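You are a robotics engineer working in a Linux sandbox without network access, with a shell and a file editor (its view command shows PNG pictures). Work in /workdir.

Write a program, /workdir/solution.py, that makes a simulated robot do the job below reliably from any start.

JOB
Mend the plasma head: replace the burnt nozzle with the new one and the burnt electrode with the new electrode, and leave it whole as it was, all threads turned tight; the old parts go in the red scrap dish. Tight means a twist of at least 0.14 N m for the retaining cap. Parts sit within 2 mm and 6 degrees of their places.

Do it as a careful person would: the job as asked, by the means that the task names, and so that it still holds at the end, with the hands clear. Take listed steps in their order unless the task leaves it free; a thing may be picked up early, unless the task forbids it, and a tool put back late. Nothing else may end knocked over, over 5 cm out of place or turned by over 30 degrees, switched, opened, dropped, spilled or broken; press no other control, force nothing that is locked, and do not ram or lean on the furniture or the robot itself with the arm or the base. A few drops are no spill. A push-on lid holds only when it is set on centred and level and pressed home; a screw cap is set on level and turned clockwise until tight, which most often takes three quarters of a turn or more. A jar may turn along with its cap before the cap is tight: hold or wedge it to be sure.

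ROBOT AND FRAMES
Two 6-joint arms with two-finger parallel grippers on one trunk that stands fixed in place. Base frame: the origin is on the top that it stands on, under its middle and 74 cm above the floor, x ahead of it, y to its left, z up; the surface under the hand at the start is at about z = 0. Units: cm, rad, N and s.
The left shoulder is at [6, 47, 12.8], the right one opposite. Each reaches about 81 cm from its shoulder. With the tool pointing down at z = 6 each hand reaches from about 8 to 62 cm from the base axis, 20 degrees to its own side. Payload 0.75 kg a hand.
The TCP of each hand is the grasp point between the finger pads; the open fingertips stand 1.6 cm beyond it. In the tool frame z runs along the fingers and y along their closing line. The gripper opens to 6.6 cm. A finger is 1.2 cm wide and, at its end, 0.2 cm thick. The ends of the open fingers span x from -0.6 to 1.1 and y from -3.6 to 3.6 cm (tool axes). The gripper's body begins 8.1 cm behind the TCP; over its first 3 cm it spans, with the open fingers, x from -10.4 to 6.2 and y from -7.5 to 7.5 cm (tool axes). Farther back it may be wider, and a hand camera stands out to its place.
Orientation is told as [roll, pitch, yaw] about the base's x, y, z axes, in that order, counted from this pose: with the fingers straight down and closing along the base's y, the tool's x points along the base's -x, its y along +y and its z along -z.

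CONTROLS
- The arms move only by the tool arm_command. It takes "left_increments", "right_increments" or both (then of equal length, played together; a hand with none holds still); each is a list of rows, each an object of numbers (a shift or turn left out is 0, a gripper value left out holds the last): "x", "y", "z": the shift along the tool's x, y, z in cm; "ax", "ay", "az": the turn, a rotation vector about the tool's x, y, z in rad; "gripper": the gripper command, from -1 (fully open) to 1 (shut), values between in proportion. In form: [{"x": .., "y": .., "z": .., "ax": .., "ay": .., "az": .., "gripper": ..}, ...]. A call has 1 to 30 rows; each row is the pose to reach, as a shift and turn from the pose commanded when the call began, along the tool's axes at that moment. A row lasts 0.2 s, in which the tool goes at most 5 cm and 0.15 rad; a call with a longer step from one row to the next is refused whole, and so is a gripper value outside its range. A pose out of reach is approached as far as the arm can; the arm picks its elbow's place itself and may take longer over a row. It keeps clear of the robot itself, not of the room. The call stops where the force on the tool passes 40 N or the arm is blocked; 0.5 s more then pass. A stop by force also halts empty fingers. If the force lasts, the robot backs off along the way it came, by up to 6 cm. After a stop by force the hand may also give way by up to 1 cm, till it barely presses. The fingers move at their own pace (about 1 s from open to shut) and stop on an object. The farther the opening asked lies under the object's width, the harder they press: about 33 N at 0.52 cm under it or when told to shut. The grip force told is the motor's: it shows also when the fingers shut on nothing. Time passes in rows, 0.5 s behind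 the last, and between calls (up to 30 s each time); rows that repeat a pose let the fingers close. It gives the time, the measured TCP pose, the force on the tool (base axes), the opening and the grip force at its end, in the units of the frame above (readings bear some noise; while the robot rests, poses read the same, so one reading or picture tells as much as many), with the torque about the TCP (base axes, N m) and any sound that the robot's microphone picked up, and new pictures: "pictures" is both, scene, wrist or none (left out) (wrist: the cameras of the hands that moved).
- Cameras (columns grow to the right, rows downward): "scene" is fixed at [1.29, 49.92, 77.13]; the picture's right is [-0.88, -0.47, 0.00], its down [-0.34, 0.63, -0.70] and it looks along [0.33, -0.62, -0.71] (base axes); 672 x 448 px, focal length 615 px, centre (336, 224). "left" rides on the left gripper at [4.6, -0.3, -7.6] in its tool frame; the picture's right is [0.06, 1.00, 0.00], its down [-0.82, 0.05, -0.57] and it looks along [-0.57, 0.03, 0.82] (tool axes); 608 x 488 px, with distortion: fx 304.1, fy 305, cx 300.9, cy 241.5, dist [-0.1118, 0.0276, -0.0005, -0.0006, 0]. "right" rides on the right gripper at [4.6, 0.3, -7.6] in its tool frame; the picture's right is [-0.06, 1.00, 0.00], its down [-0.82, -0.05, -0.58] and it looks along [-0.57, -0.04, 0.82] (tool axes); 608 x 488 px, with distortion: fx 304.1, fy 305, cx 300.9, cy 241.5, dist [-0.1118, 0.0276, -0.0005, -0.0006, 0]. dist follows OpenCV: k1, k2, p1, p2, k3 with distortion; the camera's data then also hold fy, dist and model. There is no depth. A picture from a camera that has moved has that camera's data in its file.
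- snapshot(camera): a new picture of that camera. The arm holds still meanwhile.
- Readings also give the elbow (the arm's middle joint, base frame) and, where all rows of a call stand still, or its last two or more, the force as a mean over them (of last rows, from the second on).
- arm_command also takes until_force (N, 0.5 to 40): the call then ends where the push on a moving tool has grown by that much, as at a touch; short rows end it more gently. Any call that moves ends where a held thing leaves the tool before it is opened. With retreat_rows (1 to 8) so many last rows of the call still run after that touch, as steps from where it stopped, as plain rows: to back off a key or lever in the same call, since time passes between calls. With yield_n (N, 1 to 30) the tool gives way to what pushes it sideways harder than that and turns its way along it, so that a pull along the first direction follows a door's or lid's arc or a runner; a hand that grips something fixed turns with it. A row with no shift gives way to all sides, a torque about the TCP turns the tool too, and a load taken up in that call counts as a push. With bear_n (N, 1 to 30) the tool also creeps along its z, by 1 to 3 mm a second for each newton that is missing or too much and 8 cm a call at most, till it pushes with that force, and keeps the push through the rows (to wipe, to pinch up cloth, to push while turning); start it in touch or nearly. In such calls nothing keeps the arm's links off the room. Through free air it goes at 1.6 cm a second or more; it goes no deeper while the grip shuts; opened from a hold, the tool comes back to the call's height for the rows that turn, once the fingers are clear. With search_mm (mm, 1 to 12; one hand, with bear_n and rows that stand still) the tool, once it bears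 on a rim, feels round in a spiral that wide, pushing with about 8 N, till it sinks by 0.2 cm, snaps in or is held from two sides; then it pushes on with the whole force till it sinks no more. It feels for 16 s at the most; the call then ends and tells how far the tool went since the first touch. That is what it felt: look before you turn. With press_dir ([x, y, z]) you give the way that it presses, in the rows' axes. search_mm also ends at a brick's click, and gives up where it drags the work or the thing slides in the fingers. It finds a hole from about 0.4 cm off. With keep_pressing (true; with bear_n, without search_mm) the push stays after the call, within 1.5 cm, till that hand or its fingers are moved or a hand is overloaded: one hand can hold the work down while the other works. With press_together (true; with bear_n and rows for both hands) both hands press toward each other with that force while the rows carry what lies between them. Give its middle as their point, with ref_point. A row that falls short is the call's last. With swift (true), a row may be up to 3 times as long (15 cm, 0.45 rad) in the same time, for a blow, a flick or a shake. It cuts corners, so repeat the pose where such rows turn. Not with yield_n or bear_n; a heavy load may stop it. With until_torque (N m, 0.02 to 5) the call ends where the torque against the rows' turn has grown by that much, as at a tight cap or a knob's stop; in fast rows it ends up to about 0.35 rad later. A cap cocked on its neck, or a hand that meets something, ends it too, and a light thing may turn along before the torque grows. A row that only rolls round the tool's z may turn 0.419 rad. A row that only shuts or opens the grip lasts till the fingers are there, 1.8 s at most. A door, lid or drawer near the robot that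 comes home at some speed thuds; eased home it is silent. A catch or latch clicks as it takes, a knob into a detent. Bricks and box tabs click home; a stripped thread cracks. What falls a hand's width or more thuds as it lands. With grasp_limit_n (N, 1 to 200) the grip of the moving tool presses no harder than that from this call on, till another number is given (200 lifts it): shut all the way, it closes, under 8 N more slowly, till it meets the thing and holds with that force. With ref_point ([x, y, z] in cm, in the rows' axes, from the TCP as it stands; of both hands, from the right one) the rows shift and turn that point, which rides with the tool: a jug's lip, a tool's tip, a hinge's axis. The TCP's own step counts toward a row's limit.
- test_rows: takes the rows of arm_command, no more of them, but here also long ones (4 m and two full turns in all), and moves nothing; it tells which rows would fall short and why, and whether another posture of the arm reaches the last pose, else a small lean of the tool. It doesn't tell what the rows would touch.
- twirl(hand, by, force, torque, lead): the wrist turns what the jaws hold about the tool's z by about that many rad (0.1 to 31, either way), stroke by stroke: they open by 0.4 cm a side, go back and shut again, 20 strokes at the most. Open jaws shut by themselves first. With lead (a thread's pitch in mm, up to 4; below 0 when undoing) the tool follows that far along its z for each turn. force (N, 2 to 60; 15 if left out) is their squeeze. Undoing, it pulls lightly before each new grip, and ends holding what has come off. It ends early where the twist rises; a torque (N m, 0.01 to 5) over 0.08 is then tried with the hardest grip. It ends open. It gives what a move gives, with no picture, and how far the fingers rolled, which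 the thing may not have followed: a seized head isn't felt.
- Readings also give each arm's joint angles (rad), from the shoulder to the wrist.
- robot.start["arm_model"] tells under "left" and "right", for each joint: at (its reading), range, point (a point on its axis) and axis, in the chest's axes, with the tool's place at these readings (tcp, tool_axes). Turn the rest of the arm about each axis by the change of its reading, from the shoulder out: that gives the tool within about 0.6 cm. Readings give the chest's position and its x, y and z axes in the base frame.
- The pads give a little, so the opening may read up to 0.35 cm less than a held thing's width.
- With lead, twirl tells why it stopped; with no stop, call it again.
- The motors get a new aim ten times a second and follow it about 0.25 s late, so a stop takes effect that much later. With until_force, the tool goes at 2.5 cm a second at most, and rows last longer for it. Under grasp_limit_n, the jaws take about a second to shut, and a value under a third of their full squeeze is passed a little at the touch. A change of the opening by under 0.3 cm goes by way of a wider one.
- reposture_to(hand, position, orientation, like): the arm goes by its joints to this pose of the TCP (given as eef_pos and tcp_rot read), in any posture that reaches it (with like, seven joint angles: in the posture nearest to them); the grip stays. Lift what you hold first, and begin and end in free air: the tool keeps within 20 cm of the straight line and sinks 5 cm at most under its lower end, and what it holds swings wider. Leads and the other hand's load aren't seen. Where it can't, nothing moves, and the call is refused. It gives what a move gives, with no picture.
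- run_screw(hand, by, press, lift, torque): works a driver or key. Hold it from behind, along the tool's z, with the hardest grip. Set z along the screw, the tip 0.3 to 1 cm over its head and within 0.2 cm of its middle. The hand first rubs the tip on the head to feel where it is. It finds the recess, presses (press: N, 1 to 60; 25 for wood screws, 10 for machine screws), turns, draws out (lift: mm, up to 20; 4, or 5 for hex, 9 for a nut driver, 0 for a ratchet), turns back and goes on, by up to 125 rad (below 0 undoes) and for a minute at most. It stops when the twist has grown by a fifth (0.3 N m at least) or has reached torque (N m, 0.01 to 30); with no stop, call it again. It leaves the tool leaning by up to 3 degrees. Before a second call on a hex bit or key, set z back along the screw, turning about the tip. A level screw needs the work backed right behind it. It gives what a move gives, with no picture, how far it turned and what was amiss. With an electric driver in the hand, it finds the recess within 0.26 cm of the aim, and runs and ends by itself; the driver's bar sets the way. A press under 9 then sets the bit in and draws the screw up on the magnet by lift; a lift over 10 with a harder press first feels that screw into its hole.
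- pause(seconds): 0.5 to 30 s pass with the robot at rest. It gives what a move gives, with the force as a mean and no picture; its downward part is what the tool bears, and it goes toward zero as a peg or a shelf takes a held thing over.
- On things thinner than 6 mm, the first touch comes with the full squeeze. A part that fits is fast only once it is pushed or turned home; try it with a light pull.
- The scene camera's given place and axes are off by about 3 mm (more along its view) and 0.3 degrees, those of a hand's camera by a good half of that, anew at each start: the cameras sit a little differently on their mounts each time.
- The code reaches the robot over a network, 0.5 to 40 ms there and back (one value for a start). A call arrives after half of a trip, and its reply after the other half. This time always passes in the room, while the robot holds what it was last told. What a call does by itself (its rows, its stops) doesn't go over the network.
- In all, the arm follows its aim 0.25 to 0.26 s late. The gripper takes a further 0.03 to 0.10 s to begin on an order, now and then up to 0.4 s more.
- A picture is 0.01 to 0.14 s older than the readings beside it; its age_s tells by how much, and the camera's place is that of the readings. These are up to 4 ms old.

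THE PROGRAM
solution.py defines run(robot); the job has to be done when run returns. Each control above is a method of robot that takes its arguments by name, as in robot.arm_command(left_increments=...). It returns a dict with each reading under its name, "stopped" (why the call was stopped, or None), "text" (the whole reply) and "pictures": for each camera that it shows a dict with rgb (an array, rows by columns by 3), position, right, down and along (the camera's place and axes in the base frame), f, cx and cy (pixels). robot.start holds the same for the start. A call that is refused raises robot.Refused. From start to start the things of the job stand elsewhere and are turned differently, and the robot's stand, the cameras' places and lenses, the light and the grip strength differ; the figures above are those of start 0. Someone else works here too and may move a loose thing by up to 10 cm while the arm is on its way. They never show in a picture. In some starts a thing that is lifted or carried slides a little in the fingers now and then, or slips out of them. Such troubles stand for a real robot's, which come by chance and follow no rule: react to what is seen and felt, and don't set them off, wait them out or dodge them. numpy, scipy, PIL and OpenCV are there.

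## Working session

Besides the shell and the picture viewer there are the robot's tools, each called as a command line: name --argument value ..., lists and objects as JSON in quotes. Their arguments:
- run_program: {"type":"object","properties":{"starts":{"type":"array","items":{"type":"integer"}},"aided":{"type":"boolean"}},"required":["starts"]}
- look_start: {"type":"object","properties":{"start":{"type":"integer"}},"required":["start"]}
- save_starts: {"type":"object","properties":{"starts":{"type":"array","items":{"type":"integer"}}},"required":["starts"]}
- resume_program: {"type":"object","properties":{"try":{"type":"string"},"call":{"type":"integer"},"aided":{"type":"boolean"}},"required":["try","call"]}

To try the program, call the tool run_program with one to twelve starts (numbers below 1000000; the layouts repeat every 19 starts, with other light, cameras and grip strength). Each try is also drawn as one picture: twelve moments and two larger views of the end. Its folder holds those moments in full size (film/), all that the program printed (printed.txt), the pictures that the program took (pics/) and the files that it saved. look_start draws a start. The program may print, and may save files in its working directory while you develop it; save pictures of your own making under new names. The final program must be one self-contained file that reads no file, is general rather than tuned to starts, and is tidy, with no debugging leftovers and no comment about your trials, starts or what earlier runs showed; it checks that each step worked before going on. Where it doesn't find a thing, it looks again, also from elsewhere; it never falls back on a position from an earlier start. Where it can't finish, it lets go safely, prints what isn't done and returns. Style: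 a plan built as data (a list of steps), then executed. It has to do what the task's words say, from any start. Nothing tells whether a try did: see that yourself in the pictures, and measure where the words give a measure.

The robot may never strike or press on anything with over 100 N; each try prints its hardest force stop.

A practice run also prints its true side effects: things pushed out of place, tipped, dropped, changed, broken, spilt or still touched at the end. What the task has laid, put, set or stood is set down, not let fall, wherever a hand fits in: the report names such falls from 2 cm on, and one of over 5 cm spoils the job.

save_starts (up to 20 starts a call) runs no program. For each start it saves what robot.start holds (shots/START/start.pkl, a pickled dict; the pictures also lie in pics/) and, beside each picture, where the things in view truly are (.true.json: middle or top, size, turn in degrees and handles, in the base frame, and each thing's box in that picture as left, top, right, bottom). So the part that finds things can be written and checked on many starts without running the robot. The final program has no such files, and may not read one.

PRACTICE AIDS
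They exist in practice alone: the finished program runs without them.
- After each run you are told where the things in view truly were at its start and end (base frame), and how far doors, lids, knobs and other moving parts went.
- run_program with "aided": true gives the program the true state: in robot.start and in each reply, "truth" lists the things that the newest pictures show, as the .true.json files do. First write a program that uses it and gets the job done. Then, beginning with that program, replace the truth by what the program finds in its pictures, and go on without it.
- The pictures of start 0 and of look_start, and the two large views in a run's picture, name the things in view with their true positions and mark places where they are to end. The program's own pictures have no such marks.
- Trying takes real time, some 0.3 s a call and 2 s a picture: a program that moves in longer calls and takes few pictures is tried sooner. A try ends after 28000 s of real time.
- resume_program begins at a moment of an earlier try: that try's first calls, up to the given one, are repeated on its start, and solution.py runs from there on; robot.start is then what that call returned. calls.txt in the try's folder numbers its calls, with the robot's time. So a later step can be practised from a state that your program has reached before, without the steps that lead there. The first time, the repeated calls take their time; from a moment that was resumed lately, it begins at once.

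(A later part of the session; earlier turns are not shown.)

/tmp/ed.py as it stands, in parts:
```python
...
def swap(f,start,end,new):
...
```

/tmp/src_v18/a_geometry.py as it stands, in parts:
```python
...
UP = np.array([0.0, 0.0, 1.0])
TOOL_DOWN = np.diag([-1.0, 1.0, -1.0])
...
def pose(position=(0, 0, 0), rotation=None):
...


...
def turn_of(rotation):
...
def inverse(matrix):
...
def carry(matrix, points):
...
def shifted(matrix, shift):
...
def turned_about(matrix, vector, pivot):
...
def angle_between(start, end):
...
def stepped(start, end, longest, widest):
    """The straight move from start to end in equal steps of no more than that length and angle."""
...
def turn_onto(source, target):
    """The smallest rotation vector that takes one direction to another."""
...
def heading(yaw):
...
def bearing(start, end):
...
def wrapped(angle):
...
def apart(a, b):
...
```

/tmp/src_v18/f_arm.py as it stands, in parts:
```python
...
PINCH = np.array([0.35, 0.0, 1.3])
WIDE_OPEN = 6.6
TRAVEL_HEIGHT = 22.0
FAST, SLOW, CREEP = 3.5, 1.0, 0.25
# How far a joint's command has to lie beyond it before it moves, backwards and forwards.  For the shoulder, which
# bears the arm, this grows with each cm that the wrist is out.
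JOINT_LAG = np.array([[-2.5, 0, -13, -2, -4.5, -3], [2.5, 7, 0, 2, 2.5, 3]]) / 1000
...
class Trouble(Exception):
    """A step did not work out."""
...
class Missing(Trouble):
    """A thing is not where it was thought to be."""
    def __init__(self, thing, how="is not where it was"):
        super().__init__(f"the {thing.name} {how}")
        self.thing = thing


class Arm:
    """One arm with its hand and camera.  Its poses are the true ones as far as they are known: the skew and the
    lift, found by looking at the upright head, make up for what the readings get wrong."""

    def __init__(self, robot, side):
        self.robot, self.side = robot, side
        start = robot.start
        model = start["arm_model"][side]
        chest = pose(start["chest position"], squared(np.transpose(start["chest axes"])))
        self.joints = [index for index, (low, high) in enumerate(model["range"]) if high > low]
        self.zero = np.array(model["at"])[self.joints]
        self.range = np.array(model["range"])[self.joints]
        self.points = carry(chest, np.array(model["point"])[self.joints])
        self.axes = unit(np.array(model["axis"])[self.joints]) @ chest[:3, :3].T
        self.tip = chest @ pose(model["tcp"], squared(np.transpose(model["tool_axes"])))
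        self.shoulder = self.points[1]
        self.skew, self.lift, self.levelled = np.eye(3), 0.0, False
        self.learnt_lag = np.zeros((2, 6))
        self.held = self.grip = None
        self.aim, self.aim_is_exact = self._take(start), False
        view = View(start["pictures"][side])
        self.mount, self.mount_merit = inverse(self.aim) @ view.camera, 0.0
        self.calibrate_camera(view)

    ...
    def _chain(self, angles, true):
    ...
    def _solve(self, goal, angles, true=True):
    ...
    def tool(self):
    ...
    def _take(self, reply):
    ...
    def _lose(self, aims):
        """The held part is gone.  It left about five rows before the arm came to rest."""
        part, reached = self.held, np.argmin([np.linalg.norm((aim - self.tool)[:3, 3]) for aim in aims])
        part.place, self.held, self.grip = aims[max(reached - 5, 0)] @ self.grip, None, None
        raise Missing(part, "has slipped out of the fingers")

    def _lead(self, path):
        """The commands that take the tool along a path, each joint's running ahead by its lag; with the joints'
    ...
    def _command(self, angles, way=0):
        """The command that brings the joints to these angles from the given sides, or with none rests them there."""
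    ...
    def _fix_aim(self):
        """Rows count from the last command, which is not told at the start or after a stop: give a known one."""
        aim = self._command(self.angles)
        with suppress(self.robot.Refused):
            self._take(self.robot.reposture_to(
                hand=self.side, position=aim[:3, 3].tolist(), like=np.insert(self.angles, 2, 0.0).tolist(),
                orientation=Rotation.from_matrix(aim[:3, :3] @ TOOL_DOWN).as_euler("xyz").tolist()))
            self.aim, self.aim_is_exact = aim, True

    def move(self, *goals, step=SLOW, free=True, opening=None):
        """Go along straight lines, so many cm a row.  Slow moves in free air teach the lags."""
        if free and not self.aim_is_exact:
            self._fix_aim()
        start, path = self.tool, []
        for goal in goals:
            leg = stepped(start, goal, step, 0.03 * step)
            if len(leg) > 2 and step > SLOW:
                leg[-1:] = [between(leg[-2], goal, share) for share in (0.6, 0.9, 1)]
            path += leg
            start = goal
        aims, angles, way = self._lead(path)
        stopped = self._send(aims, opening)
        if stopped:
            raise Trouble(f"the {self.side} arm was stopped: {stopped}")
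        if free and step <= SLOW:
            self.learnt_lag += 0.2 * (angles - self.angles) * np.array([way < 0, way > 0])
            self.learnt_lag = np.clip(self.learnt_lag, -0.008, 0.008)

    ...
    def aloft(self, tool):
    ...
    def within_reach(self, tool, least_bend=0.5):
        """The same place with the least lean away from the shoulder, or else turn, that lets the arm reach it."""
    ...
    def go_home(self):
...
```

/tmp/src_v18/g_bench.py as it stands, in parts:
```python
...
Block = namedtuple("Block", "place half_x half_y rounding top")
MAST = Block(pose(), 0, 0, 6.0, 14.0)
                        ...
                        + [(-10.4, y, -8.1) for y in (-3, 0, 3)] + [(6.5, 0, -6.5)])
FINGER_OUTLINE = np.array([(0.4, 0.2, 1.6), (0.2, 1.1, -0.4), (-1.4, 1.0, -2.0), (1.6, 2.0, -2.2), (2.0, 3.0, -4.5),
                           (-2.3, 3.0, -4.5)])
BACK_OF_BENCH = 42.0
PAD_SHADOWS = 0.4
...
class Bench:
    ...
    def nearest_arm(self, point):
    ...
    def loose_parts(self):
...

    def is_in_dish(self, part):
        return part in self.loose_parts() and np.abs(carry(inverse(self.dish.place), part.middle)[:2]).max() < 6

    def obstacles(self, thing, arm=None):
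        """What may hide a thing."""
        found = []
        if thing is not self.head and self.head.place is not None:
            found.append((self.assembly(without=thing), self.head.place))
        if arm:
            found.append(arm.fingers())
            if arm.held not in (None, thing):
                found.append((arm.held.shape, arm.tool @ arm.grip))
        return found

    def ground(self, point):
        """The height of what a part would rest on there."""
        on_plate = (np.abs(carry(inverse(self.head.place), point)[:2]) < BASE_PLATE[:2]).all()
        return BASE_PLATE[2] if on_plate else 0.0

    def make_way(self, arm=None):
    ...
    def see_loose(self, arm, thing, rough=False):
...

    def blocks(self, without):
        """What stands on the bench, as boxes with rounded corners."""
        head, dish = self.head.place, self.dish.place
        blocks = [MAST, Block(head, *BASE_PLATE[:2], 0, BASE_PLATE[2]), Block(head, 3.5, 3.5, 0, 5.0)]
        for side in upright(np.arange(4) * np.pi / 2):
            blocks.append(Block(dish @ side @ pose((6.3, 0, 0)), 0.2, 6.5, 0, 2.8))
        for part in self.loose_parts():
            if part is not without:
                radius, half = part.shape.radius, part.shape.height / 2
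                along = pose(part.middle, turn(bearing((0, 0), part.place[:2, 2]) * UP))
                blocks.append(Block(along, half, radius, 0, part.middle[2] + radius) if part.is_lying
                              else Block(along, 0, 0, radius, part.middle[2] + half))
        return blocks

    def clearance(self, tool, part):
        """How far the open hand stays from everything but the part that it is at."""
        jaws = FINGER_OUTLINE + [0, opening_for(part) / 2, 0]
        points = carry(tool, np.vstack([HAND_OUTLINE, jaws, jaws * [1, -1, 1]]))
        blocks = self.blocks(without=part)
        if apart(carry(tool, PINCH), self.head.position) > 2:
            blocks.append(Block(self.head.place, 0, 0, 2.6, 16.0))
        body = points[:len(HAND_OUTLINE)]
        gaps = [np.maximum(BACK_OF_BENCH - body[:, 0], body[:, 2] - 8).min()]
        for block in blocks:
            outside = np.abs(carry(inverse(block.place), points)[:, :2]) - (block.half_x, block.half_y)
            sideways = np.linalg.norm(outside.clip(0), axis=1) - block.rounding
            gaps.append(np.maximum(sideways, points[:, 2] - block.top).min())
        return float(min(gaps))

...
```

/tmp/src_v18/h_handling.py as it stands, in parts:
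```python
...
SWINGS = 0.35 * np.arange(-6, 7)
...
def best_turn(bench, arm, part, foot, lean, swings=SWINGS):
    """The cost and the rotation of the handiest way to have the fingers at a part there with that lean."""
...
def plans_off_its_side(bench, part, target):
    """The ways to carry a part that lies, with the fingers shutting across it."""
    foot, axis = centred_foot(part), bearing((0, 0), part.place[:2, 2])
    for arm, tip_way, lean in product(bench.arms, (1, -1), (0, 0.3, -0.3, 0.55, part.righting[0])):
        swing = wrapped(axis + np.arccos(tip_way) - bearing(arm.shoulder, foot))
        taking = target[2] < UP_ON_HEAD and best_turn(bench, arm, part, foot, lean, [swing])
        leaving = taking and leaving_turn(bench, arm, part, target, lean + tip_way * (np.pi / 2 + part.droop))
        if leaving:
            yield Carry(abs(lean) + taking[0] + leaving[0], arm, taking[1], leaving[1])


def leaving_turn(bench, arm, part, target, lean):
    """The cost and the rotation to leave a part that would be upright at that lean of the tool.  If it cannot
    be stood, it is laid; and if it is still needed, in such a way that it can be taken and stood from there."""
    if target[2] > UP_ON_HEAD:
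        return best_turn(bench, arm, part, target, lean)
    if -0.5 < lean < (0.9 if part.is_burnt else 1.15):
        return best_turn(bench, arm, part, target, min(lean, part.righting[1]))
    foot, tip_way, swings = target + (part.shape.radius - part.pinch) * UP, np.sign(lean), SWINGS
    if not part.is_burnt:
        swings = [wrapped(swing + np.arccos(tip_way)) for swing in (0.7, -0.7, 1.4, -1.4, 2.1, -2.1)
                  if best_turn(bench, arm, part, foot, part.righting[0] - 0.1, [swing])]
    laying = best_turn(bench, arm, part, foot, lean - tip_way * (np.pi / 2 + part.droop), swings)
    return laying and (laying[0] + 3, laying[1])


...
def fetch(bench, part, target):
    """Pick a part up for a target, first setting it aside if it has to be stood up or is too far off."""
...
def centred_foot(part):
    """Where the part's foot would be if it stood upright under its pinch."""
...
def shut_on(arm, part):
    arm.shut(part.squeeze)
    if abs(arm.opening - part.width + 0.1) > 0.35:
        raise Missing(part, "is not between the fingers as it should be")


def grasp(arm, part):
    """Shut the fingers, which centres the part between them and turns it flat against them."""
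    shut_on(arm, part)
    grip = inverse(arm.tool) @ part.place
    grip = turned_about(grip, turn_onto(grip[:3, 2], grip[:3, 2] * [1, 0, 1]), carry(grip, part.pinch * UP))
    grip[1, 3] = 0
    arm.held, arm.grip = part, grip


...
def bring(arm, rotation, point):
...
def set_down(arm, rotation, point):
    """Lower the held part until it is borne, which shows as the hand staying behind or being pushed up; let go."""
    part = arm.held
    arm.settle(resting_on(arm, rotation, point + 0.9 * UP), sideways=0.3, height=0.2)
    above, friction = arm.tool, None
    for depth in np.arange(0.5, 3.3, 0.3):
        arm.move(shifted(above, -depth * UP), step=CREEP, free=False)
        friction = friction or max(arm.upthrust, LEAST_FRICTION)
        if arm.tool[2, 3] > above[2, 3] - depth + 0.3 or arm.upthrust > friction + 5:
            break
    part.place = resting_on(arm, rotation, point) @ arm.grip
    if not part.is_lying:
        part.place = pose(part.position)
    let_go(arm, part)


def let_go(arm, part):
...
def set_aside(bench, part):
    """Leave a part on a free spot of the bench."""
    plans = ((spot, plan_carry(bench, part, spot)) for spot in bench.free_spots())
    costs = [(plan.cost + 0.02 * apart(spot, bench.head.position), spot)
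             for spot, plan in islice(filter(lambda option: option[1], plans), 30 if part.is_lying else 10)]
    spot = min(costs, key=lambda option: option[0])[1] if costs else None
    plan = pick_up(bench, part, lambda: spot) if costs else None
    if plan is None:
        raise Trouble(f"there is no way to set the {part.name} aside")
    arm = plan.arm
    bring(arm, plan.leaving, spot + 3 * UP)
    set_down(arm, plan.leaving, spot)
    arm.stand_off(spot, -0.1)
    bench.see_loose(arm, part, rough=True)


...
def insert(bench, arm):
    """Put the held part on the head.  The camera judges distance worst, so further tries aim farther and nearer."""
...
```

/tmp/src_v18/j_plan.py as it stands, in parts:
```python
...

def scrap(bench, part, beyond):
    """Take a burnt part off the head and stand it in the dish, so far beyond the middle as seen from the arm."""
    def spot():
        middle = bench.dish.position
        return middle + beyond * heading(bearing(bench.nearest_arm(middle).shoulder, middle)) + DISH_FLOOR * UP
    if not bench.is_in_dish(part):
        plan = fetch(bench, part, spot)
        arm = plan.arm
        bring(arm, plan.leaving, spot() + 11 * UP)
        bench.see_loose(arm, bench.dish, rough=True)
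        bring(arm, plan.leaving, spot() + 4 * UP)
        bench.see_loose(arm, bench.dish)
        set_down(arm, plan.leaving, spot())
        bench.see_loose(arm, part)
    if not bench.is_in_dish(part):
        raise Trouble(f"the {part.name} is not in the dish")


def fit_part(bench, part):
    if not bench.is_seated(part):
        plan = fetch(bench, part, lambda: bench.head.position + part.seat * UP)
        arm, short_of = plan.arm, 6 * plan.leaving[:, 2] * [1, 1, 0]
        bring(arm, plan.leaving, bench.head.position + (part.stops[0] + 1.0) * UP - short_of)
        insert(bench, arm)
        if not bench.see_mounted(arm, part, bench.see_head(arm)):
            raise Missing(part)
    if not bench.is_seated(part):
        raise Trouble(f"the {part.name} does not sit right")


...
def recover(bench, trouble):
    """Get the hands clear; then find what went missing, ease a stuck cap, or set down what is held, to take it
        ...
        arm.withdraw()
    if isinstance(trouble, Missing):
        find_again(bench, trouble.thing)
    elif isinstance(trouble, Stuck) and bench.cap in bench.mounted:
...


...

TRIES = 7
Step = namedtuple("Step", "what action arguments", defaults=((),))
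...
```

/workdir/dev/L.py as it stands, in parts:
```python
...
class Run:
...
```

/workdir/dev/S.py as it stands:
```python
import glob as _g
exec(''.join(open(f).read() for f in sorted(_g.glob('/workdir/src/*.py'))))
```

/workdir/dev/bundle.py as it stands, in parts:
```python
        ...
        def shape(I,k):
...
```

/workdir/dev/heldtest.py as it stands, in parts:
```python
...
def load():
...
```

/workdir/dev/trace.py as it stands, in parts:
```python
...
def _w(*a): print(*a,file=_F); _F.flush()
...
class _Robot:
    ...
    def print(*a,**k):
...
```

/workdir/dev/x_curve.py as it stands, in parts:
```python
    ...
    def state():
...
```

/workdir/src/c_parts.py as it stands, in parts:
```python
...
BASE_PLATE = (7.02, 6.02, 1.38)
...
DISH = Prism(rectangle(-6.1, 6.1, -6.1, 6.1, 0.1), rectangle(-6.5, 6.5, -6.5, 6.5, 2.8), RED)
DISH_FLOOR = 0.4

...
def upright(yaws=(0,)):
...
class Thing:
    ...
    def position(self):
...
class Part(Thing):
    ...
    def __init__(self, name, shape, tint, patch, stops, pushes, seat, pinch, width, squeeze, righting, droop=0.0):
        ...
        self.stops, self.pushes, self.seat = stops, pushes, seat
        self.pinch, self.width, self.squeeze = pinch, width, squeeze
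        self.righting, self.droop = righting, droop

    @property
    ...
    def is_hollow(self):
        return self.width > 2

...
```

```bash
cd /workdir && cat > /tmp/e2.py <<'E'
import sys; sys.path.insert(0,'/tmp'); from ed import *
# parts
sub('c_parts.py','''        self.pinch, self.width, self.squeeze = pinch, width, squeeze
        self.righting, self.droop = righting, droop
''','''        self.usual_pinch, self.usual_width, self.squeeze = pinch, width, squeeze
        self.righting, self.droop = righting, droop
        self.was_dropped, self.fumbles = False, 0

    @property
    def endwise(self):
        """Whether to take it by its ends, as on every other try at a part that lies against something."""
        return self.fumbles % 2 == 1 and self.is_lying

    @property
    def pinch(self):
        return self.shape.height / 2 if self.endwise else self.usual_pinch

    @property
    def width(self):
        return self.shape.height if self.endwise else self.usual_width
''')
sub('c_parts.py','return self.width > 2','return self.shape.radius > 1')
sub('c_parts.py','DISH_FLOOR = 0.4','DISH_FLOOR, DISH_INSIDE = 0.4, 5.8')
# arm
sub('f_arm.py','''        part.place, self.held, self.grip = aims[max(reached - 5, 0)] @ self.grip, None, None
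''','''        part.place, part.was_dropped, part.fumbles = aims[max(reached - 5, 0)] @ self.grip, True, 0
        self.held = self.grip = None
''')
sub('f_arm.py','''        self.thing = thing

''','''        self.thing = thing


class Fumbled(Missing):
    """The fingers do not get round a part."""

''')
# bench
swap('g_bench.py','FINGER_OUTLINE =','BACK_OF_BENCH','''FINGER_OUTLINE = np.array([(x + flare * up, 0.2 + 0.46 * up, 1.6 - up) for x, flare in ((-0.1, -0.36), (0.9, 0.19))
                           for up in (0, 0.5, 1, 1.5, 2, 2.6, 4, 6.1)])
''')
swap('g_bench.py','    def is_in_dish','    def obstacles','''    def over_dish(self, point):
        return np.abs(carry(inverse(self.dish.place), point)[:2]).max() < DISH_INSIDE + 0.4

    def is_in_dish(self, part):
        return part in self.loose_parts() and self.over_dish(part.middle)

''')
sub('g_bench.py','''        on_plate = (np.abs(carry(inverse(self.head.place), point)[:2]) < BASE_PLATE[:2]).all()
        return BASE_PLATE[2] if on_plate else 0.0
''','''        if (np.abs(carry(inverse(self.head.place), point)[:2]) < BASE_PLATE[:2]).all():
            return BASE_PLATE[2]
        return DISH_FLOOR if self.dish.place is not None and self.over_dish(point) else 0.0
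''')
swap('g_bench.py','    def blocks(','        for part in self.loose_parts():\n            if part is not without','''    def blocks(self, pinch, without):
        """What stands in the way of fingers that shut on that point, as boxes with rounded corners."""
        head, dish = self.head.place, self.dish.place
        blocks = [MAST, Block(head, *BASE_PLATE[:2], 0, BASE_PLATE[2]), Block(head, 3.5, 3.5, 0, 5.0)]
        if apart(pinch, self.head.position) > 2:
            blocks.append(Block(head, 0, 0, 2.6, 16.0))
        if self.over_dish(pinch):
            blocks += [Block(dish @ side @ pose((DISH_INSIDE + 3, 0, 0)), 3, 9, 0, 2.8)
                       for side in upright(np.arange(4) * np.pi / 2)]
        else:
            blocks.append(Block(dish, 6.5, 6.5, 0, 2.8))
''')
sub('g_bench.py','''        blocks = self.blocks(without=part)
        if apart(carry(tool, PINCH), self.head.position) > 2:
            blocks.append(Block(self.head.place, 0, 0, 2.6, 16.0))
''','')
sub('g_bench.py','''        for block in blocks:
            outside''','''        for block in self.blocks(carry(tool, PINCH), without=part):
            outside''')
# handling
sub('h_handling.py','''        swing = wrapped(axis + np.arccos(tip_way) - bearing(arm.shoulder, foot))
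''','''        swing = wrapped(axis + np.arccos(tip_way) - bearing(arm.shoulder, foot))
''')
sub('h_handling.py','''    """The ways to carry a part that lies, with the fingers shutting across it."""
    foot, axis = centred_foot(part), bearing((0, 0), part.place[:2, 2])
''','''    """The ways to carry a part that lies."""
    foot, axis = centred_foot(part), bearing((0, 0), part.place[:2, 2]) + part.endwise * np.pi / 2
''')
sub('h_handling.py','''    if -0.5 < lean < (0.9 if part.is_burnt else 1.15):
        return best_turn(bench, arm, part, target, min(lean, part.righting[1]))
    foot, tip_way, swings = target + (part.shape.radius - part.pinch) * UP, np.sign(lean), SWINGS
''','''    foot, tip_way, swings = target + (part.shape.radius - part.pinch) * UP, np.sign(lean), SWINGS
    if part.endwise:
        return best_turn(bench, arm, part, foot, 0.0)
    if -0.5 < lean < (0.9 if part.is_burnt else 1.15):
        return best_turn(bench, arm, part, target, min(lean, part.righting[1]))
''')
sub('h_handling.py','''        raise Missing(part, "is not between the fingers as it should be")''','''        raise Fumbled(part, "is not between the fingers as it should be")''')
sub('h_handling.py','''    grip = turned_about(grip, turn_onto(grip[:3, 2], grip[:3, 2] * [1, 0, 1]), carry(grip, part.pinch * UP))
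    grip[1, 3] = 0
    arm.held, arm.grip = part, grip
''','''    pinch, flat = carry(grip, part.pinch * UP), [0, 1, 0] if part.endwise else [1, 0, 1]
    grip = turned_about(grip, turn_onto(grip[:3, 2], grip[:3, 2] * flat), pinch)
    arm.held, arm.grip = part, shifted(grip, (0, -pinch[1], 0))
''')
sub('h_handling.py','''        part.place = pose(part.position)
    let_go(arm, part)
''','''        part.place = pose(part.position)
    let_go(arm, part)
    part.was_dropped, part.fumbles = False, 0
''')
sub('h_handling.py','''        raise Trouble(f"there is no way to set the {part.name} aside")
''','''        if part in bench.loose_parts():
            raise Fumbled(part, "cannot be got at")
        raise Trouble(f"there is no way to set the {part.name} aside")
''')
# plan
swap('j_plan.py','def scrap(','def fit_part','''def dish_spot(bench, part, beyond):
    """So far beyond the dish's middle as seen from the arm, unless another part is there."""
    middle = bench.dish.position + DISH_FLOOR * UP
    towards = bearing(bench.nearest_arm(middle).shoulder, middle)
    spots = [middle + beyond * heading(towards), *(middle + 2.8 * heading(towards + swing) for swing in range(6))]
    others = [other.middle for other in bench.loose_parts() if other is not part]
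    return max(spots, key=lambda spot: min([3.5, *(apart(spot, other) for other in others)]))


def scrap(bench, part, beyond):
    """Set a burnt part down in the dish.  One that has dropped into it is taken up and set down as well."""
    def spot():
        return dish_spot(bench, part, beyond)
    if bench.is_in_dish(part) and part.fumbles > 3:
        print(f"The {part.name} has dropped into the dish, where the fingers do not fit round it.")
    elif part.was_dropped or not bench.is_in_dish(part):
        plan = fetch(bench, part, spot)
        arm = plan.arm
        if not bench.over_dish(part.middle):
            bring(arm, plan.leaving, spot() + 11 * UP)
            bench.see_loose(arm, bench.dish, rough=True)
        bring(arm, plan.leaving, spot() + 4 * UP)
        bench.see_loose(arm, bench.dish)
        set_down(arm, plan.leaving, spot())
        bench.see_loose(arm, part)
    if not bench.is_in_dish(part):
        raise Trouble(f"the {part.name} is not in the dish")


''')
sub('j_plan.py','''    if isinstance(trouble, Missing):
''','''    if isinstance(trouble, Fumbled) and trouble.thing.is_lying:
        trouble.thing.fumbles += 1
    if isinstance(trouble, Missing):
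''')
sub('j_plan.py','TRIES = 7','TRIES = 9')
E
python3 /tmp/e2.py; grep -n "Missing(" src/*.py
```

```text
src/f_arm.py:21:class Missing(Trouble):
src/f_arm.py:161:        raise Missing(part, "has slipped out of the fingers")
src/g_bench.py:155:            raise Missing(thing, "is nowhere to be seen")
src/g_bench.py:175:            raise Missing(self.head)
src/g_bench.py:228:            raise Missing(thing)
src/i_turning.py:85:            raise Missing(self.cap)
src/j_plan.py:60:            raise Missing(part)
```

```bash
cd /workdir && cat > dev/t2.py <<'E'
import sys; sys.path.insert(0,'/workdir/dev')
from L import *
r=Run('028_start71')
class F: start=r.start
print(r.log[0][0],r.log[0][1] if r.log[0][0]!='arm_command' else '')
a=S.Arm(F,'right'); print(a.angles,a.range.T, a.tool[:3,3])
st=a.within_reach(a.aloft(a.tool)); print(st, S.angle_between(st,a.tool))
ang=a.angles
for t in S.stepped(a.tool,st,3.5,.105):
    n=a._solve(t,ang); print(n)
    if n is not None: ang=n
E
python3 dev/t2.py; head -20 runs/028_start71/trace.txt | cut -c1-200
```

```text
reposture_to {'hand': 'left', 'position': [28.815766254791015, 20.620656998124925, 29.09925106374507], 'like': [0.8581902029274981, -0.008354607614829897, 0.0, 1.3973692138272578, -0.00030468326645089144, 1.761788746055621, 0.8552607899991028], 'orientation': [-0.011577110763366517, -0.01111494427183879, -0.0019439407843485313]}
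[0.96 0.8  0.2  0.   2.16 0.96] [[-3.05 -1.82  0.03 -3.05 -1.83 -3.05]
 [ 3.05  1.22  3.11  3.05  2.2   3.05]] [35.02 -5.53 25.68]
[[-1.   -0.    0.02 34.98]
 [ 0.    1.    0.03 -5.59]
 [-0.02  0.03 -1.   25.69]
 [ 0.    0.    0.    1.  ]] 0.05
[0.96 0.62 0.54 0.   1.95 0.96]
      fit calibrate_camera<__init__<__init__ 0.85/162 at [29.   20.58 28.23] tilt 179.5 moved [ 0.07  0.08 -0.08]
      fit calibrate_camera<__init__<__init__ 0.86/164 at [35.07 -5.66 25.52] tilt 179.1 moved [ 0.05 -0.12 -0.16]
== find the head, the dish and the new parts
  2 t4 l n12 move<travel<go_home<make_way [32.   44.96 26.13] F [5.3, -1.7, 3.6] Tz 0.03 w 6.61
>> Trying to find the head, the dish and the new parts: the right arm cannot reach that far.
== find the head, the dish and the new parts
>> Trying to find the head, the dish and the new parts: the right arm cannot reach that far.
== find the head, the dish and the new parts
>> Trying to find the head, the dish and the new parts: the right arm cannot reach that far.
== find the head, the dish and the new parts
>> Trying to find the head, the dish and the new parts: the right arm cannot reach that far.
== find the head, the dish and the new parts
>> Trying to find the head, the dish and the new parts: the right arm cannot reach that far.
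== find the head, the dish and the new parts
>> Trying to find the head, the dish and the new parts: the right arm cannot reach that far.
== find the head, the dish and the new parts
>> Trying to find the head, the dish and the new parts: the right arm cannot reach that far.
>> Not done: find the head, the dish and the new parts; unscrew the cap; set the cap aside; put the burnt nozzle in the dish; put the burnt electrode in the dish; put the new electrode in; put the new
  4 snapshot scene ph[39.7,8.3,5.6]/0 ne[15.4,4.1,2.3]/0 nn[32.0,-26.3,2.0]/0 rc[39.7,8.3,12.3]/0 bn[39.7,8.3,13.9]/0
wall 5.671862363815308 cpu 0.892258616
```

```bash
cd /workdir && cat > dev/t2.py <<'E'
import sys; sys.path.insert(0,'/workdir/dev')
from L import *
r=Run('028_start71')
print([ (n,k.get('hand')) for n,k,o in r.log])
class F: start=r.start
a=S.Arm(F,'right'); a._take(r.log[2][2]); print(a.angles, a.tool[:3,3], r.log[2][2]['text'][:900])
a.aim=a.tool; a.aim_is_exact=True
def lead(path):
    ang=a.angles
    for t in path:
        n=a._solve(t,ang); print(t[:3,3],n)
        if n is not None: ang=n
    raise SystemExit
a._lead=lead; a.go_home()
E
python3 dev/t2.py
```

```text
[('reposture_to', 'left'), ('arm_command', None), ('reposture_to', 'right'), ('snapshot', None)]
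[0.96 0.83 0.14 0.   2.19 0.96] [34.98 -5.58 25.92] clock: 4.6
left_eef_pos: [31.99, 44.96, 26.13]
left_tcp_rot: [0.002, -0.005, -0.401]
left_wrist_force: [6.0, -1.6, 3.7]
left_ft_torque: [-0.02, 0.2, 0.05]
left_gripper_width: 6.61
left_finger_force: 0.2
left_joint angles: [0.08, -0.323, 0.0, 1.796, -0.002, 1.665, -0.323]
left_elbow: [2.0, 47.48, 43.19]
right_eef_pos: [34.98, -5.58, 25.92]
right_tcp_rot: [-0.007, 0.005, 0.002]
right_wrist_force: [0.0, -0.8, 0.0]
right_ft_torque: [-0.26, 0.13, -0.03]
right_gripper_width: 6.6
right_finger_force: 0.0
right_joint angles: [0.96, 0.799, 0.0, 0.192, 0.002, 2.161, 0.958]
right_elbow: [20.6, -25.88, 29.57]
chest position: [0.01, 0.0, 12.81]
chest axes: [[1.0, 0.0, 0.0], [0.0, 1.0, 0.0], [0.0, 0.0, 1.0]]
[34.94 -5.63 25.93] None
[34.7  -8.91 25.93] None
[ 34.45 -12.2   25.94] None
[ 34.21 -15.48  25.95] None
[ 33.96 -18.76  25.95] None
[ 33.72 -22.04  25.96] None
[ 33.48 -25.32  25.96] None
[ 33.23 -28.6   25.97] None
[ 32.99 -31.88  25.98] None
[ 32.74 -35.16  25.98] None
[ 32.5  -38.44  25.99] None
[ 32.25 -41.72  25.99] None
[ 32.11 -43.69  26.  ] None
[ 32.03 -44.67  26.  ] None
[ 32.01 -45.    26.  ] None
[ 32.01 -45.    26.  ] None
```

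```bash
cd /workdir && cat > dev/t2.py <<'E'
import sys; sys.path.insert(0,'/workdir/dev')
from L import *
r=Run('028_start71')
class F: start=r.start
a=S.Arm(F,'right'); a0=a.angles.copy()
for e in np.arange(0,0.6,0.05):
    q=a0+(e-a0[2])*np.array([0,-.53,1,0,-.47,0]); t=a._chain(q,False)[0]
    print('%.2f'%e,t[:3,3], '%.3f'%np.linalg.norm(t[:3,3]-20*t[:3,2]-a.shoulder))
import glob
for d in sorted(glob.glob('/workdir/runs/0[12]*_start*/log.pkl'))[-70:]:
    s=pickle.load(open(d,'rb'))[0]
    e=[s[h+'_joint angles'][3] for h in ('left','right')]
    if min(e)<0.55: print(d,e,s['left_eef_pos'],s['right_eef_pos'])
E
python3 dev/t2.py
```

```text
0.00 [35.01 -5.55 25.17] 60.304
0.05 [35.04 -5.51 25.33] 60.434
0.10 [35.05 -5.49 25.47] 60.525
0.15 [35.04 -5.5  25.59] 60.579
0.20 [35.02 -5.53 25.68] 60.595
0.25 [34.97 -5.6  25.76] 60.573
0.30 [34.91 -5.68 25.82] 60.513
0.35 [34.83 -5.8  25.85] 60.415
0.40 [34.73 -5.94 25.86] 60.279
0.45 [34.62 -6.1  25.86] 60.106
0.50 [34.48 -6.29 25.83] 59.896
0.55 [34.33 -6.51 25.78] 59.647
/workdir/runs/015_start9/log.pkl [0.377, 1.185] [35.0, 5.94, 25.72] [30.45, -18.13, 30.21]
/workdir/runs/016_start23/log.pkl [1.569, 0.536] [32.06, 26.91, 26.0] [34.78, -6.73, 25.78]
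/workdir/runs/017_start30/log.pkl [0.456, 1.351] [28.53, 5.5, 29.66] [28.87, -20.52, 29.38]
/workdir/runs/017_start35/log.pkl [1.307, 0.405] [28.36, 21.32, 31.23] [28.89, -2.38, 25.73]
/workdir/runs/017_start37/log.pkl [1.112, 0.393] [31.58, 16.12, 29.29] [34.95, -5.97, 25.77]
/workdir/runs/020_start41/log.pkl [1.391, 0.504] [30.22, 18.52, 25.93] [28.46, -5.63, 29.51]
/workdir/runs/020_start45/log.pkl [1.267, 0.532] [31.55, 16.21, 25.91] [34.81, -6.71, 25.75]
/workdir/runs/022_start45/log.pkl [1.267, 0.532] [31.55, 16.21, 25.91] [34.81, -6.71, 25.75]
/workdir/runs/028_start64/log.pkl [1.122, 0.435] [26.21, 12.53, 29.21] [34.92, -6.12, 25.78]
/workdir/runs/028_start71/log.pkl [1.396, 0.194] [28.92, 20.5, 28.31] [35.02, -5.53, 25.68]
```

```bash
cd /workdir && cat > /tmp/e3.py <<'E'
import sys; sys.path.insert(0,'/tmp'); from ed import *
sub('f_arm.py','''FAST, SLOW, CREEP = 3.5, 1.0, 0.25
''','''FAST, SLOW, CREEP = 3.5, 1.0, 0.25
STRAIGHT_ELBOW, ELBOW_BEND = 0.2, np.array([0, -0.16, 0.3, 0, -0.14, 0])
''')
sub('f_arm.py','''        self.range = np.array(model["range"])[self.joints]
''','''        self.range = np.array(model["range"])[self.joints]
        self.range[2, 0] = STRAIGHT_ELBOW + 0.02
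''')
swap('f_arm.py','''        """Rows count from the last command''','''    def move(''','''        """Rows count from the last command, which is not told at the start or after a stop: give a known one.
        This also bends an arm that is stretched straight."""
        angles = self.angles + ELBOW_BEND * (self.angles[2] < STRAIGHT_ELBOW + 0.08)
        aim = self._command(angles)
        with suppress(self.robot.Refused):
            self._take(self.robot.reposture_to(
                hand=self.side, position=aim[:3, 3].tolist(), like=np.insert(angles, 2, 0.0).tolist(),
                orientation=Rotation.from_matrix(aim[:3, :3] @ TOOL_DOWN).as_euler("xyz").tolist()))
            self.aim, self.aim_is_exact = aim, True

''')
E
python3 /tmp/e3.py
cat > dev/x_dish.py <<'E'


# ---- experiment: drop the burnt parts into the dish and recover them
def _drop(bench, part, beyond, state):
    rng=np.random.default_rng(int(abs(bench.head.position[0])*1000)+len(part.name)+state['k'])
    if not state.get('done'):
        part.fumbles=0
        plan=fetch(bench,part,lambda:dish_spot(bench,part,beyond)); arm=plan.arm
        mid=bench.dish.position; way=heading(bearing(bench.head.position,mid)+rng.uniform(-.3,.3))
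        at=mid+way*rng.uniform(-6,1)+np.cross(UP,way)*rng.uniform(-3,3)+rng.uniform(9,16)*UP
        bring(arm,plan.leaving,at-3*way+UP)
        g=arm.tool; path=stepped(g,shifted(g,5*way),2.5,.1); aims=arm._lead(path)[0]
        rows=[]
        for aim in aims:
            st=inverse(arm.aim)@aim; rows.append(dict(zip(("x","y","z","ax","ay","az"),np.r_[st[:3,3],turn_of(st[:3,:3])].round(5).tolist()))); rows[-1]['gripper']=1-2*(part.width+1)/WIDE_OPEN
        part.place=shifted(arm.tool@arm.grip,3*way); arm.held=arm.grip=None
        arm._take(arm.robot.arm_command(**{arm.side+'_increments':rows})); arm.aim=aims[-1]
        part.was_dropped,part.fumbles,state['done']=True,0,1
        raise Missing(part,'DROPPED')
    _w('   STATE',part.name,'fumbles',part.fumbles,'lying',part.is_lying,'in dish frame',carry(inverse(bench.dish.place),part.middle),'axis',bench.dish.place[:3,:3].T@part.place[:3,2])
    scrap(bench,part,beyond)
    _w('   RESULT',part.name,'dropped' if part.was_dropped else 'OK')
def _plan(bench):
    return [Step('survey',survey),Step('unscrew',unscrew_cap),Step('cap',set_cap_aside)]+[Step('drop '+p.name,_drop,(p,b,{'k':k})) for p,b in ((bench.burnt_nozzle,2.8),(bench.burnt_electrode,-1.5)) for k in range(3)]+[Step('clear',clear_hands)]
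E
dev/build.sh dev/x_dish.py
```

```text
1918 solution.py
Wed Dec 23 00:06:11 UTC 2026
```

run_program --starts '[71,61,62,64]' --aided true

```text
start 71: the program ran to its end; ended at 243 s after 150 calls; force stops 0; side effects: none; picture: runs/029_start71/film.png
truly, at the start (base frame, cm): plasma head middle [39.7, 8.3, 5.6], turned -98.0 degrees; new electrode middle [15.4, 4.1, 2.3], turned 18.0 degrees; new nozzle middle [32.0, -26.3, 2.0], turned -167.0 degrees; retaining cap middle [39.7, 8.3, 12.3], turned -98.0 degrees; burnt nozzle middle [39.7, 8.3, 13.9], turned -98.0 degrees; red scrap dish top [25.3, 26.5, 0.4], turned -81.0 degrees; green spares tray middle [34.3, -11.2, 1.2], turned -89.0 degrees; red scrap dish middle [25.3, 26.5, 1.4], turned -81.0 degrees; die spring middle [12.0, 13.0, 1.1], turned -85.0 degrees; head leaflet middle [60.3, 8.7, 13.3], turned -92.0 degrees; insulating bush middle [22.0, 49.0, 1.3], turned -94.0 degrees
truly, at the end (base frame, cm): plasma head middle [39.7, 8.3, 5.6], turned -98.0 degrees; swirl ring middle [39.7, 8.3, 11.4], turned -98.0 degrees; new electrode middle [15.4, 4.1, 2.3], turned 18.0 degrees; new nozzle middle [32.0, -26.3, 2.0], turned -167.0 degrees; retaining cap middle [25.0, 6.9, 2.2], turned -53.0 degrees; burnt nozzle middle [41.2, 22.8, 2.0], turned -40.0 degrees; burnt electrode middle [39.7, 8.3, 12.3], turned -98.0 degrees; red scrap dish top [25.3, 26.5, 0.4], turned -81.0 degrees; insulating bush middle [22.0, 49.0, 1.3], turned -94.0 degrees; red scrap dish middle [25.3, 26.5, 1.4], turned -81.0 degrees; green spares tray middle [34.3, -11.2, 1.2], turned -89.0 degrees
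Trying to drop burnt nozzle: the burnt nozzle DROPPED.
Trying to drop burnt nozzle: the scrap dish is not where it was.
Trying to drop burnt nozzle: the scrap dish is not where it was.
Trying to drop burnt nozzle: the scrap dish is not where it was.
Trying to drop burnt nozzle: the scrap dish is not where it was.
Trying to drop burnt nozzle: the scrap dish is not where it was.
Trying to drop burnt nozzle: the scrap dish is not where it was.
Trying to drop burnt nozzle: the scrap dish is not where it was.
Trying to drop burnt nozzle: the scrap dish is not where it was.
Not done: drop burnt nozzle; drop burnt nozzle; drop burnt nozzle; drop burnt electrode; drop burnt electrode; drop burnt electrode; clear.

start 61: the program ran to its end; ended at 713 s after 343 calls; force stops 0; side effects: ts old nozzle was dropped, not set down; picture: runs/029_start61/film.png
truly, at the start (base frame, cm): plasma head middle [33.8, 10.4, 5.6], turned -103.0 degrees; new electrode middle [38.4, -20.7, 2.8], turned 72.0 degrees; new nozzle middle [9.0, -8.3, 2.0], turned -101.0 degrees; retaining cap middle [33.8, 10.4, 12.3], turned -103.0 degrees; burnt nozzle middle [33.8, 10.4, 13.9], turned -103.0 degrees; red scrap dish top [31.6, 27.5, 0.4], turned -99.0 degrees; green spares tray middle [34.0, -16.2, 1.2], turned -120.0 degrees; red scrap dish middle [31.6, 27.5, 1.4], turned -99.0 degrees; die spring middle [12.0, 13.0, 1.1], turned -85.0 degrees; die spring middle [10.0, -21.0, 1.1], turned -99.0 degrees; head leaflet middle [60.7, 10.7, 13.3], turned -91.0 degrees; insulating bush middle [22.0, 49.0, 1.3], turned -94.0 degrees
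truly, at the end (base frame, cm): plasma head middle [33.8, 10.4, 5.6], turned -103.0 degrees; swirl ring middle [33.9, 10.4, 11.4], turned -103.0 degrees; new electrode middle [38.4, -20.7, 2.8], turned 72.0 degrees; new nozzle middle [9.0, -8.3, 2.0], turned -101.0 degrees; retaining cap middle [19.0, 12.8, 2.2], turned -60.0 degrees; burnt nozzle middle [35.0, 31.9, 1.7], turned 15.0 degrees; burnt electrode middle [33.8, 10.4, 12.3], turned -103.0 degrees; red scrap dish top [31.8, 28.2, 0.4], turned -97.0 degrees; insulating bush middle [22.0, 49.0, 1.3], turned -94.0 degrees; red scrap dish middle [31.8, 28.2, 1.4], turned -97.0 degrees; green spares tray middle [34.0, -16.2, 1.2], turned -120.0 degrees; die spring middle [10.0, -21.0, 1.1], turned -99.0 degrees
Trying to drop burnt nozzle: the burnt nozzle DROPPED.
Trying to drop burnt nozzle: the burnt nozzle is not where it was.
Trying to drop burnt nozzle: the burnt nozzle is not where it was.
Trying to drop burnt nozzle: the burnt nozzle cannot be got at.
Trying to drop burnt nozzle: the burnt nozzle cannot be got at.
Trying to drop burnt nozzle: the burnt nozzle is not where it was.
Trying to drop burnt nozzle: the burnt nozzle is not where it was.
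Trying to drop burnt nozzle: the burnt nozzle is not where it was.
Trying to drop burnt nozzle: the burnt nozzle cannot be got at.
Not done: drop burnt nozzle; drop burnt nozzle; drop burnt nozzle; drop burnt electrode; drop burnt electrode; drop burnt electrode; clear.

start 62: the program ran to its end; ended at 777 s after 382 calls; force stops 0; side effects: ts old nozzle was dropped, not set down; picture: runs/029_start62/film.png
truly, at the start (base frame, cm): plasma head middle [35.6, -0.6, 5.6], turned -62.0 degrees; new electrode middle [20.1, -10.4, 2.3], turned -133.0 degrees; new nozzle middle [29.6, -22.8, 2.5], turned -17.0 degrees; retaining cap middle [35.6, -0.6, 12.3], turned -62.0 degrees; burnt nozzle middle [35.6, -0.6, 13.9], turned -62.0 degrees; red scrap dish top [25.2, 19.2, 0.4], turned -81.0 degrees; red scrap dish middle [25.2, 19.2, 1.4], turned -81.0 degrees; green spares tray middle [25.8, -26.5, 1.2], turned -61.0 degrees; head leaflet middle [59.0, -0.5, 13.3], turned -89.0 degrees; die spring middle [12.0, 3.0, 1.1], turned -85.0 degrees; insulating bush middle [22.0, 39.0, 1.3], turned -94.0 degrees
truly, at the end (base frame, cm): plasma head middle [35.6, -0.6, 5.6], turned -62.0 degrees; swirl ring middle [35.6, -0.6, 11.4], turned -62.0 degrees; new electrode middle [20.1, -10.4, 2.3], turned -133.0 degrees; new nozzle middle [29.6, -22.8, 2.5], turned -17.0 degrees; retaining cap middle [33.9, -14.5, 2.2], turned -6.0 degrees; burnt nozzle middle [28.9, 23.5, 1.7], turned 24.0 degrees; burnt electrode middle [35.6, -0.6, 12.3], turned -62.0 degrees; red scrap dish top [25.2, 19.2, 0.4], turned -81.0 degrees; insulating bush middle [22.0, 39.0, 1.3], turned -94.0 degrees; green spares tray middle [25.8, -26.5, 1.2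], turned -61.0 degrees; red scrap dish middle [25.2, 19.2, 1.4], turned -81.0 degrees; die spring middle [10.0, -31.0, 1.1], turned -99.0 degrees
Trying to drop burnt nozzle: the burnt nozzle DROPPED.
Trying to drop burnt nozzle: the burnt nozzle is not where it was.
Trying to drop burnt nozzle: the burnt nozzle is not where it was.
Trying to drop burnt nozzle: the burnt nozzle is not where it was.
Trying to drop burnt nozzle: the burnt nozzle is not where it was.
Trying to drop burnt nozzle: the burnt nozzle is not where it was.
Trying to drop burnt nozzle: the burnt nozzle is not where it was.
Trying to drop burnt nozzle: the burnt nozzle is not where it was.
Trying to drop burnt nozzle: the burnt nozzle is not where it was.
Not done: drop burnt nozzle; drop burnt nozzle; drop burnt nozzle; drop burnt electrode; drop burnt electrode; drop burnt electrode; clear.

start 64: the program ran to its end; ended at 742 s after 378 calls; force stops 0; side effects: ts old nozzle was dropped, not set down; picture: runs/029_start64/film.png
truly, at the start (base frame, cm): plasma head middle [35.4, 7.9, 5.6], turned -146.0 degrees; new electrode middle [37.8, -17.2, 2.8], turned 6.0 degrees; new nozzle middle [28.1, -18.5, 2.5], turned -138.0 degrees; retaining cap middle [35.4, 7.9, 12.3], turned -146.0 degrees; burnt nozzle middle [35.4, 7.9, 13.9], turned -146.0 degrees; red scrap dish top [24.0, 27.0, 0.4], turned -95.0 degrees; green spares tray middle [34.9, -14.4, 1.2], turned -122.0 degrees; die spring middle [12.0, 13.0, 1.1], turned -85.0 degrees; red scrap dish middle [24.0, 27.0, 1.4], turned -95.0 degrees; head leaflet middle [59.6, 14.5, 13.3], turned -89.0 degrees; die spring middle [10.0, -21.0, 1.1], turned -99.0 degrees
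truly, at the end (base frame, cm): plasma head middle [35.4, 7.9, 5.6], turned -146.0 degrees; swirl ring middle [35.4, 7.9, 11.4], turned -146.0 degrees; new nozzle middle [28.1, -18.5, 2.5], turned -138.0 degrees; retaining cap middle [21.8, 14.1, 2.2], turned -96.0 degrees; burnt nozzle middle [21.4, 22.9, 2.4], turned -98.0 degrees; burnt electrode middle [35.4, 7.9, 12.3], turned -146.0 degrees; red scrap dish top [24.0, 26.9, 0.4], turned -95.0 degrees; insulating bush middle [22.0, 49.0, 1.3], turned -94.0 degrees; red scrap dish middle [24.0, 26.9, 1.4], turned -95.0 degrees; green spares tray middle [34.9, -14.4, 1.2], turned -122.0 degrees; die spring middle [10.0, -21.0, 1.1], turned -99.0 degrees; head leaflet middle [59.6, 14.5, 13.3], turned -89.0 degrees; die spring middle [12.0, 13.0, 1.1], turned -85.0 degrees
Trying to drop burnt nozzle: the burnt nozzle DROPPED.
Trying to drop burnt nozzle: the burnt nozzle is not where it was.
Trying to drop burnt nozzle: the burnt nozzle is not where it was.
Trying to drop burnt nozzle: the burnt nozzle is not where it was.
Trying to drop burnt nozzle: the burnt nozzle is not where it was.
Trying to drop burnt nozzle: the burnt nozzle is not where it was.
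Trying to drop burnt nozzle: the burnt nozzle is not where it was.
Trying to drop burnt nozzle: the burnt nozzle is not where it was.
Trying to drop burnt nozzle: the burnt nozzle is not where it was.
Not done: drop burnt nozzle; drop burnt nozzle; drop burnt nozzle; drop burnt electrode; drop burnt electrode; drop burnt electrode; clear.
```

```bash
cd /workdir && for s in 71 61 62 64; do echo "--- $s"; sed -n '/DROPPED/,$p' runs/029_start$s/trace.txt | grep -v "move<travel\|release<\|move<withdraw" | head -22 | cut -c1-170; done
```

```text
--- 71
>> Trying to drop burnt nozzle: the burnt nozzle DROPPED.
 88 snapshot left bn[26.7,25.4,2.4]/0 be[39.7,8.3,12.3]/0
      spot burnt nozzle 0.80/121 middle [26.64 25.45  2.54] axis [ 0. -0.  1.] TRUE ([26.7, 25.4, 2.4], 0, -91.0) 0.8s
== drop burnt nozzle
   STATE burnt nozzle fumbles 0 lying False in dish frame [-2.43 -0.36  2.6 ] axis [-0. -0.  1.]
 90 snapshot left 
      spot burnt nozzle 0.66/103 middle [26.75 25.48  2.4 ] axis [-0. -0.  1.] TRUE ([26.7, 25.4, 2.4], 0, -91.0) 1.6s
      fit see_loose<sight<approach 0.67/105 at [26.75 25.48  0.35] tilt 0.4 moved [ 0.   -0.   -0.03]
 91 t142 l n4 move<settle<close_in<pick_up [26.75 25.12  6.71] F [0.9, -0.4, 4.3] Tz -0.01 w 4.74
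 92 snapshot left 
      fit see_loose<sight<close_in 0.70/106 at [26.73 25.5   0.35] tilt 0.6 moved [-0.03  0.02 -0.01]
 93 t143 l n3 move<settle<close_in<pick_up [26.7  25.21  3.87] F [1.9, -1.0, 4.9] Tz 0.01 w 4.74
 94 snapshot left 
      fit see_loose<sight<close_in 0.58/88 at [26.74 25.55  0.33] tilt 0.5 moved [ 0.01  0.05 -0.02]
 95 t144 l n1 move<settle<close_in<pick_up [26.73 25.17  3.3 ] F [0.9, -1.6, 3.8] Tz 0.02 w 4.74
 96 t146 l n5 shut<shut_on<grasp<pick_up [26.74 25.16  3.27] F [-1.7, 1.1, 0.2] Tz -0.01 w 2.48
 97 t147 l n5 move<lift<pick_up<fetch [26.72 25.24  4.29] F [0.5, -0.1, -7.3] Tz -0.02 w 2.48
 98 t148 l n4 move<lift<pick_up<fetch [26.75 25.15  6.17] F [0.2, 0.3, -9.3] Tz 0.0 w 2.48
100 snapshot left bn[28.0,25.7,6.5]/0
      fit see_loose<scrap<_drop 0.45/34 at [25.15 27.67 -0.09] tilt 0.2 moved [-0.79 -0.13 -0.03]
>> Trying to drop burnt nozzle: the scrap dish is not where it was.
103 snapshot scene bn[31.9,45.2,24.9]/1
--- 61
>> Trying to drop burnt nozzle: the burnt nozzle DROPPED.
 82 snapshot left sr[33.9,10.4,11.4]/0 bn[35.0,31.9,1.7]/96 be[33.8,10.4,12.3]/0
      spot burnt nozzle 0.54/73 middle [35.   32.24  1.8 ] axis [-0.12 -0.98 -0.13] TRUE ([35.0, 31.9, 1.7], 96, 15.0) 1.6s
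 84 snapshot left 
      spot burnt nozzle 0.64/94 middle [35.03 31.97  1.8 ] axis [-0.11 -0.99 -0.13] TRUE ([35.0, 31.9, 1.7], 96, 15.0) 1.5s
 86 snapshot left 
      spot burnt nozzle 0.66/121 middle [34.96 32.02  1.79] axis [-0.11 -0.99 -0.12] TRUE ([35.0, 31.9, 1.7], 96, 15.0) 1.5s
 88 snapshot left 
      spot burnt nozzle none TRUE ([35.0, 31.9, 1.7], 96, 15.0) 1.6s
 91 snapshot right 
      spot burnt nozzle 0.60/97 middle [34.95 29.4   1.69] axis [-0.19 -0.97 -0.13] TRUE ([35.0, 31.9, 1.7], 96, 15.0) 1.5s
 94 snapshot left 
      spot burnt nozzle none TRUE ([35.0, 31.9, 1.7], 96, 15.0) 0.0s
 96 snapshot left 
      spot burnt nozzle none TRUE ([35.0, 31.9, 1.7], 96, 15.0) 0.0s
 99 snapshot right 
      spot burnt nozzle 0.48/79 middle [35.34 29.63  1.63] axis [-0.15 -0.98 -0.13] TRUE ([35.0, 31.9, 1.7], 96, 15.0) 1.6s
101 snapshot right 
      spot burnt nozzle 0.58/95 middle [35.03 28.59  1.59] axis [-0.16 -0.98 -0.13] TRUE ([35.0, 31.9, 1.7], 96, 15.0) 1.3s
104 snapshot left 
      spot burnt nozzle none TRUE ([35.0, 31.9, 1.7], 96, 15.0) 0.0s
107 snapshot right 
--- 62
>> Trying to drop burnt nozzle: the burnt nozzle DROPPED.
 94 snapshot left bn[28.9,23.5,1.7]/97 be[35.6,-0.6,12.3]/0
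      spot burnt nozzle none TRUE ([28.9, 23.5, 1.7], 97, 24.0) 1.4s
 97 snapshot right 
      spot burnt nozzle 0.53/84 middle [28.92 22.24  1.55] axis [ 0.11 -0.99 -0.13] TRUE ([28.9, 23.5, 1.7], 97, 24.0) 1.3s
100 snapshot left 
      spot burnt nozzle 0.51/78 middle [29.39 23.64  1.81] axis [ 0.1  -0.99 -0.13] TRUE ([28.9, 23.5, 1.7], 97, 24.0) 1.5s
102 snapshot left 
      spot burnt nozzle 0.53/69 middle [29.28 25.19  1.67] axis [-0.89  0.45 -0.13] TRUE ([28.9, 23.5, 1.7], 97, 24.0) 1.6s
104 snapshot left 
      spot burnt nozzle none TRUE ([28.9, 23.5, 1.7], 97, 24.0) 0.0s
106 snapshot left 
      spot burnt nozzle none TRUE ([28.9, 23.5, 1.7], 97, 24.0) 0.0s
109 snapshot right 
      spot burnt nozzle 0.69/42 middle [27.9  15.66  1.78] axis [-0.03 -0.99 -0.13] TRUE ([28.9, 23.5, 1.7], 97, 24.0) 1.5s
111 snapshot right 
      spot burnt nozzle none TRUE ([28.9, 23.5, 1.7], 97, 24.0) 1.3s
114 snapshot left 
      spot burnt nozzle 0.53/70 middle [29.65 24.69  1.75] axis [ 0.97  0.21 -0.13] TRUE ([28.9, 23.5, 1.7], 97, 24.0) 1.5s
116 snapshot left 
      spot burnt nozzle none TRUE ([28.9, 23.5, 1.7], 97, 24.0) 0.0s
119 snapshot right 
--- 64
>> Trying to drop burnt nozzle: the burnt nozzle DROPPED.
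 90 snapshot left bn[21.4,22.9,2.4]/0 be[35.4,7.9,12.3]/0
      spot burnt nozzle 0.61/94 middle [21.93 23.1   2.51] axis [-0. -0.  1.] TRUE ([21.4, 22.9, 2.4], 0, -98.0) 1.3s
 92 snapshot left 
      spot burnt nozzle 0.46/61 middle [21.65 22.88  1.71] axis [ 0.1   0.99 -0.13] TRUE ([21.4, 22.9, 2.4], 0, -98.0) 1.4s
 94 snapshot left 
      spot burnt nozzle 0.67/106 middle [21.8  23.05  2.49] axis [-0. -0.  1.] TRUE ([21.4, 22.9, 2.4], 0, -98.0) 1.4s
 96 snapshot left 
      spot burnt nozzle 0.66/101 middle [21.7  23.23  2.47] axis [-0.  0.  1.] TRUE ([21.4, 22.9, 2.4], 0, -98.0) 1.5s
 99 snapshot right 
      spot burnt nozzle none TRUE ([21.4, 22.9, 2.4], 0, -98.0) 0.0s
102 snapshot left 
      spot burnt nozzle none TRUE ([21.4, 22.9, 2.4], 0, -98.0) 0.0s
104 snapshot left 
      spot burnt nozzle none TRUE ([21.4, 22.9, 2.4], 0, -98.0) 0.0s
107 snapshot right 
      spot burnt nozzle 0.66/108 middle [22.34 23.05  2.33] axis [ 0.01 -0.    1.  ] TRUE ([21.4, 22.9, 2.4], 0, -98.0) 1.3s
109 snapshot right 
      spot burnt nozzle none TRUE ([21.4, 22.9, 2.4], 0, -98.0) 0.0s
112 snapshot left 
      spot burnt nozzle none TRUE ([21.4, 22.9, 2.4], 0, -98.0) 0.0s
115 snapshot right 
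```

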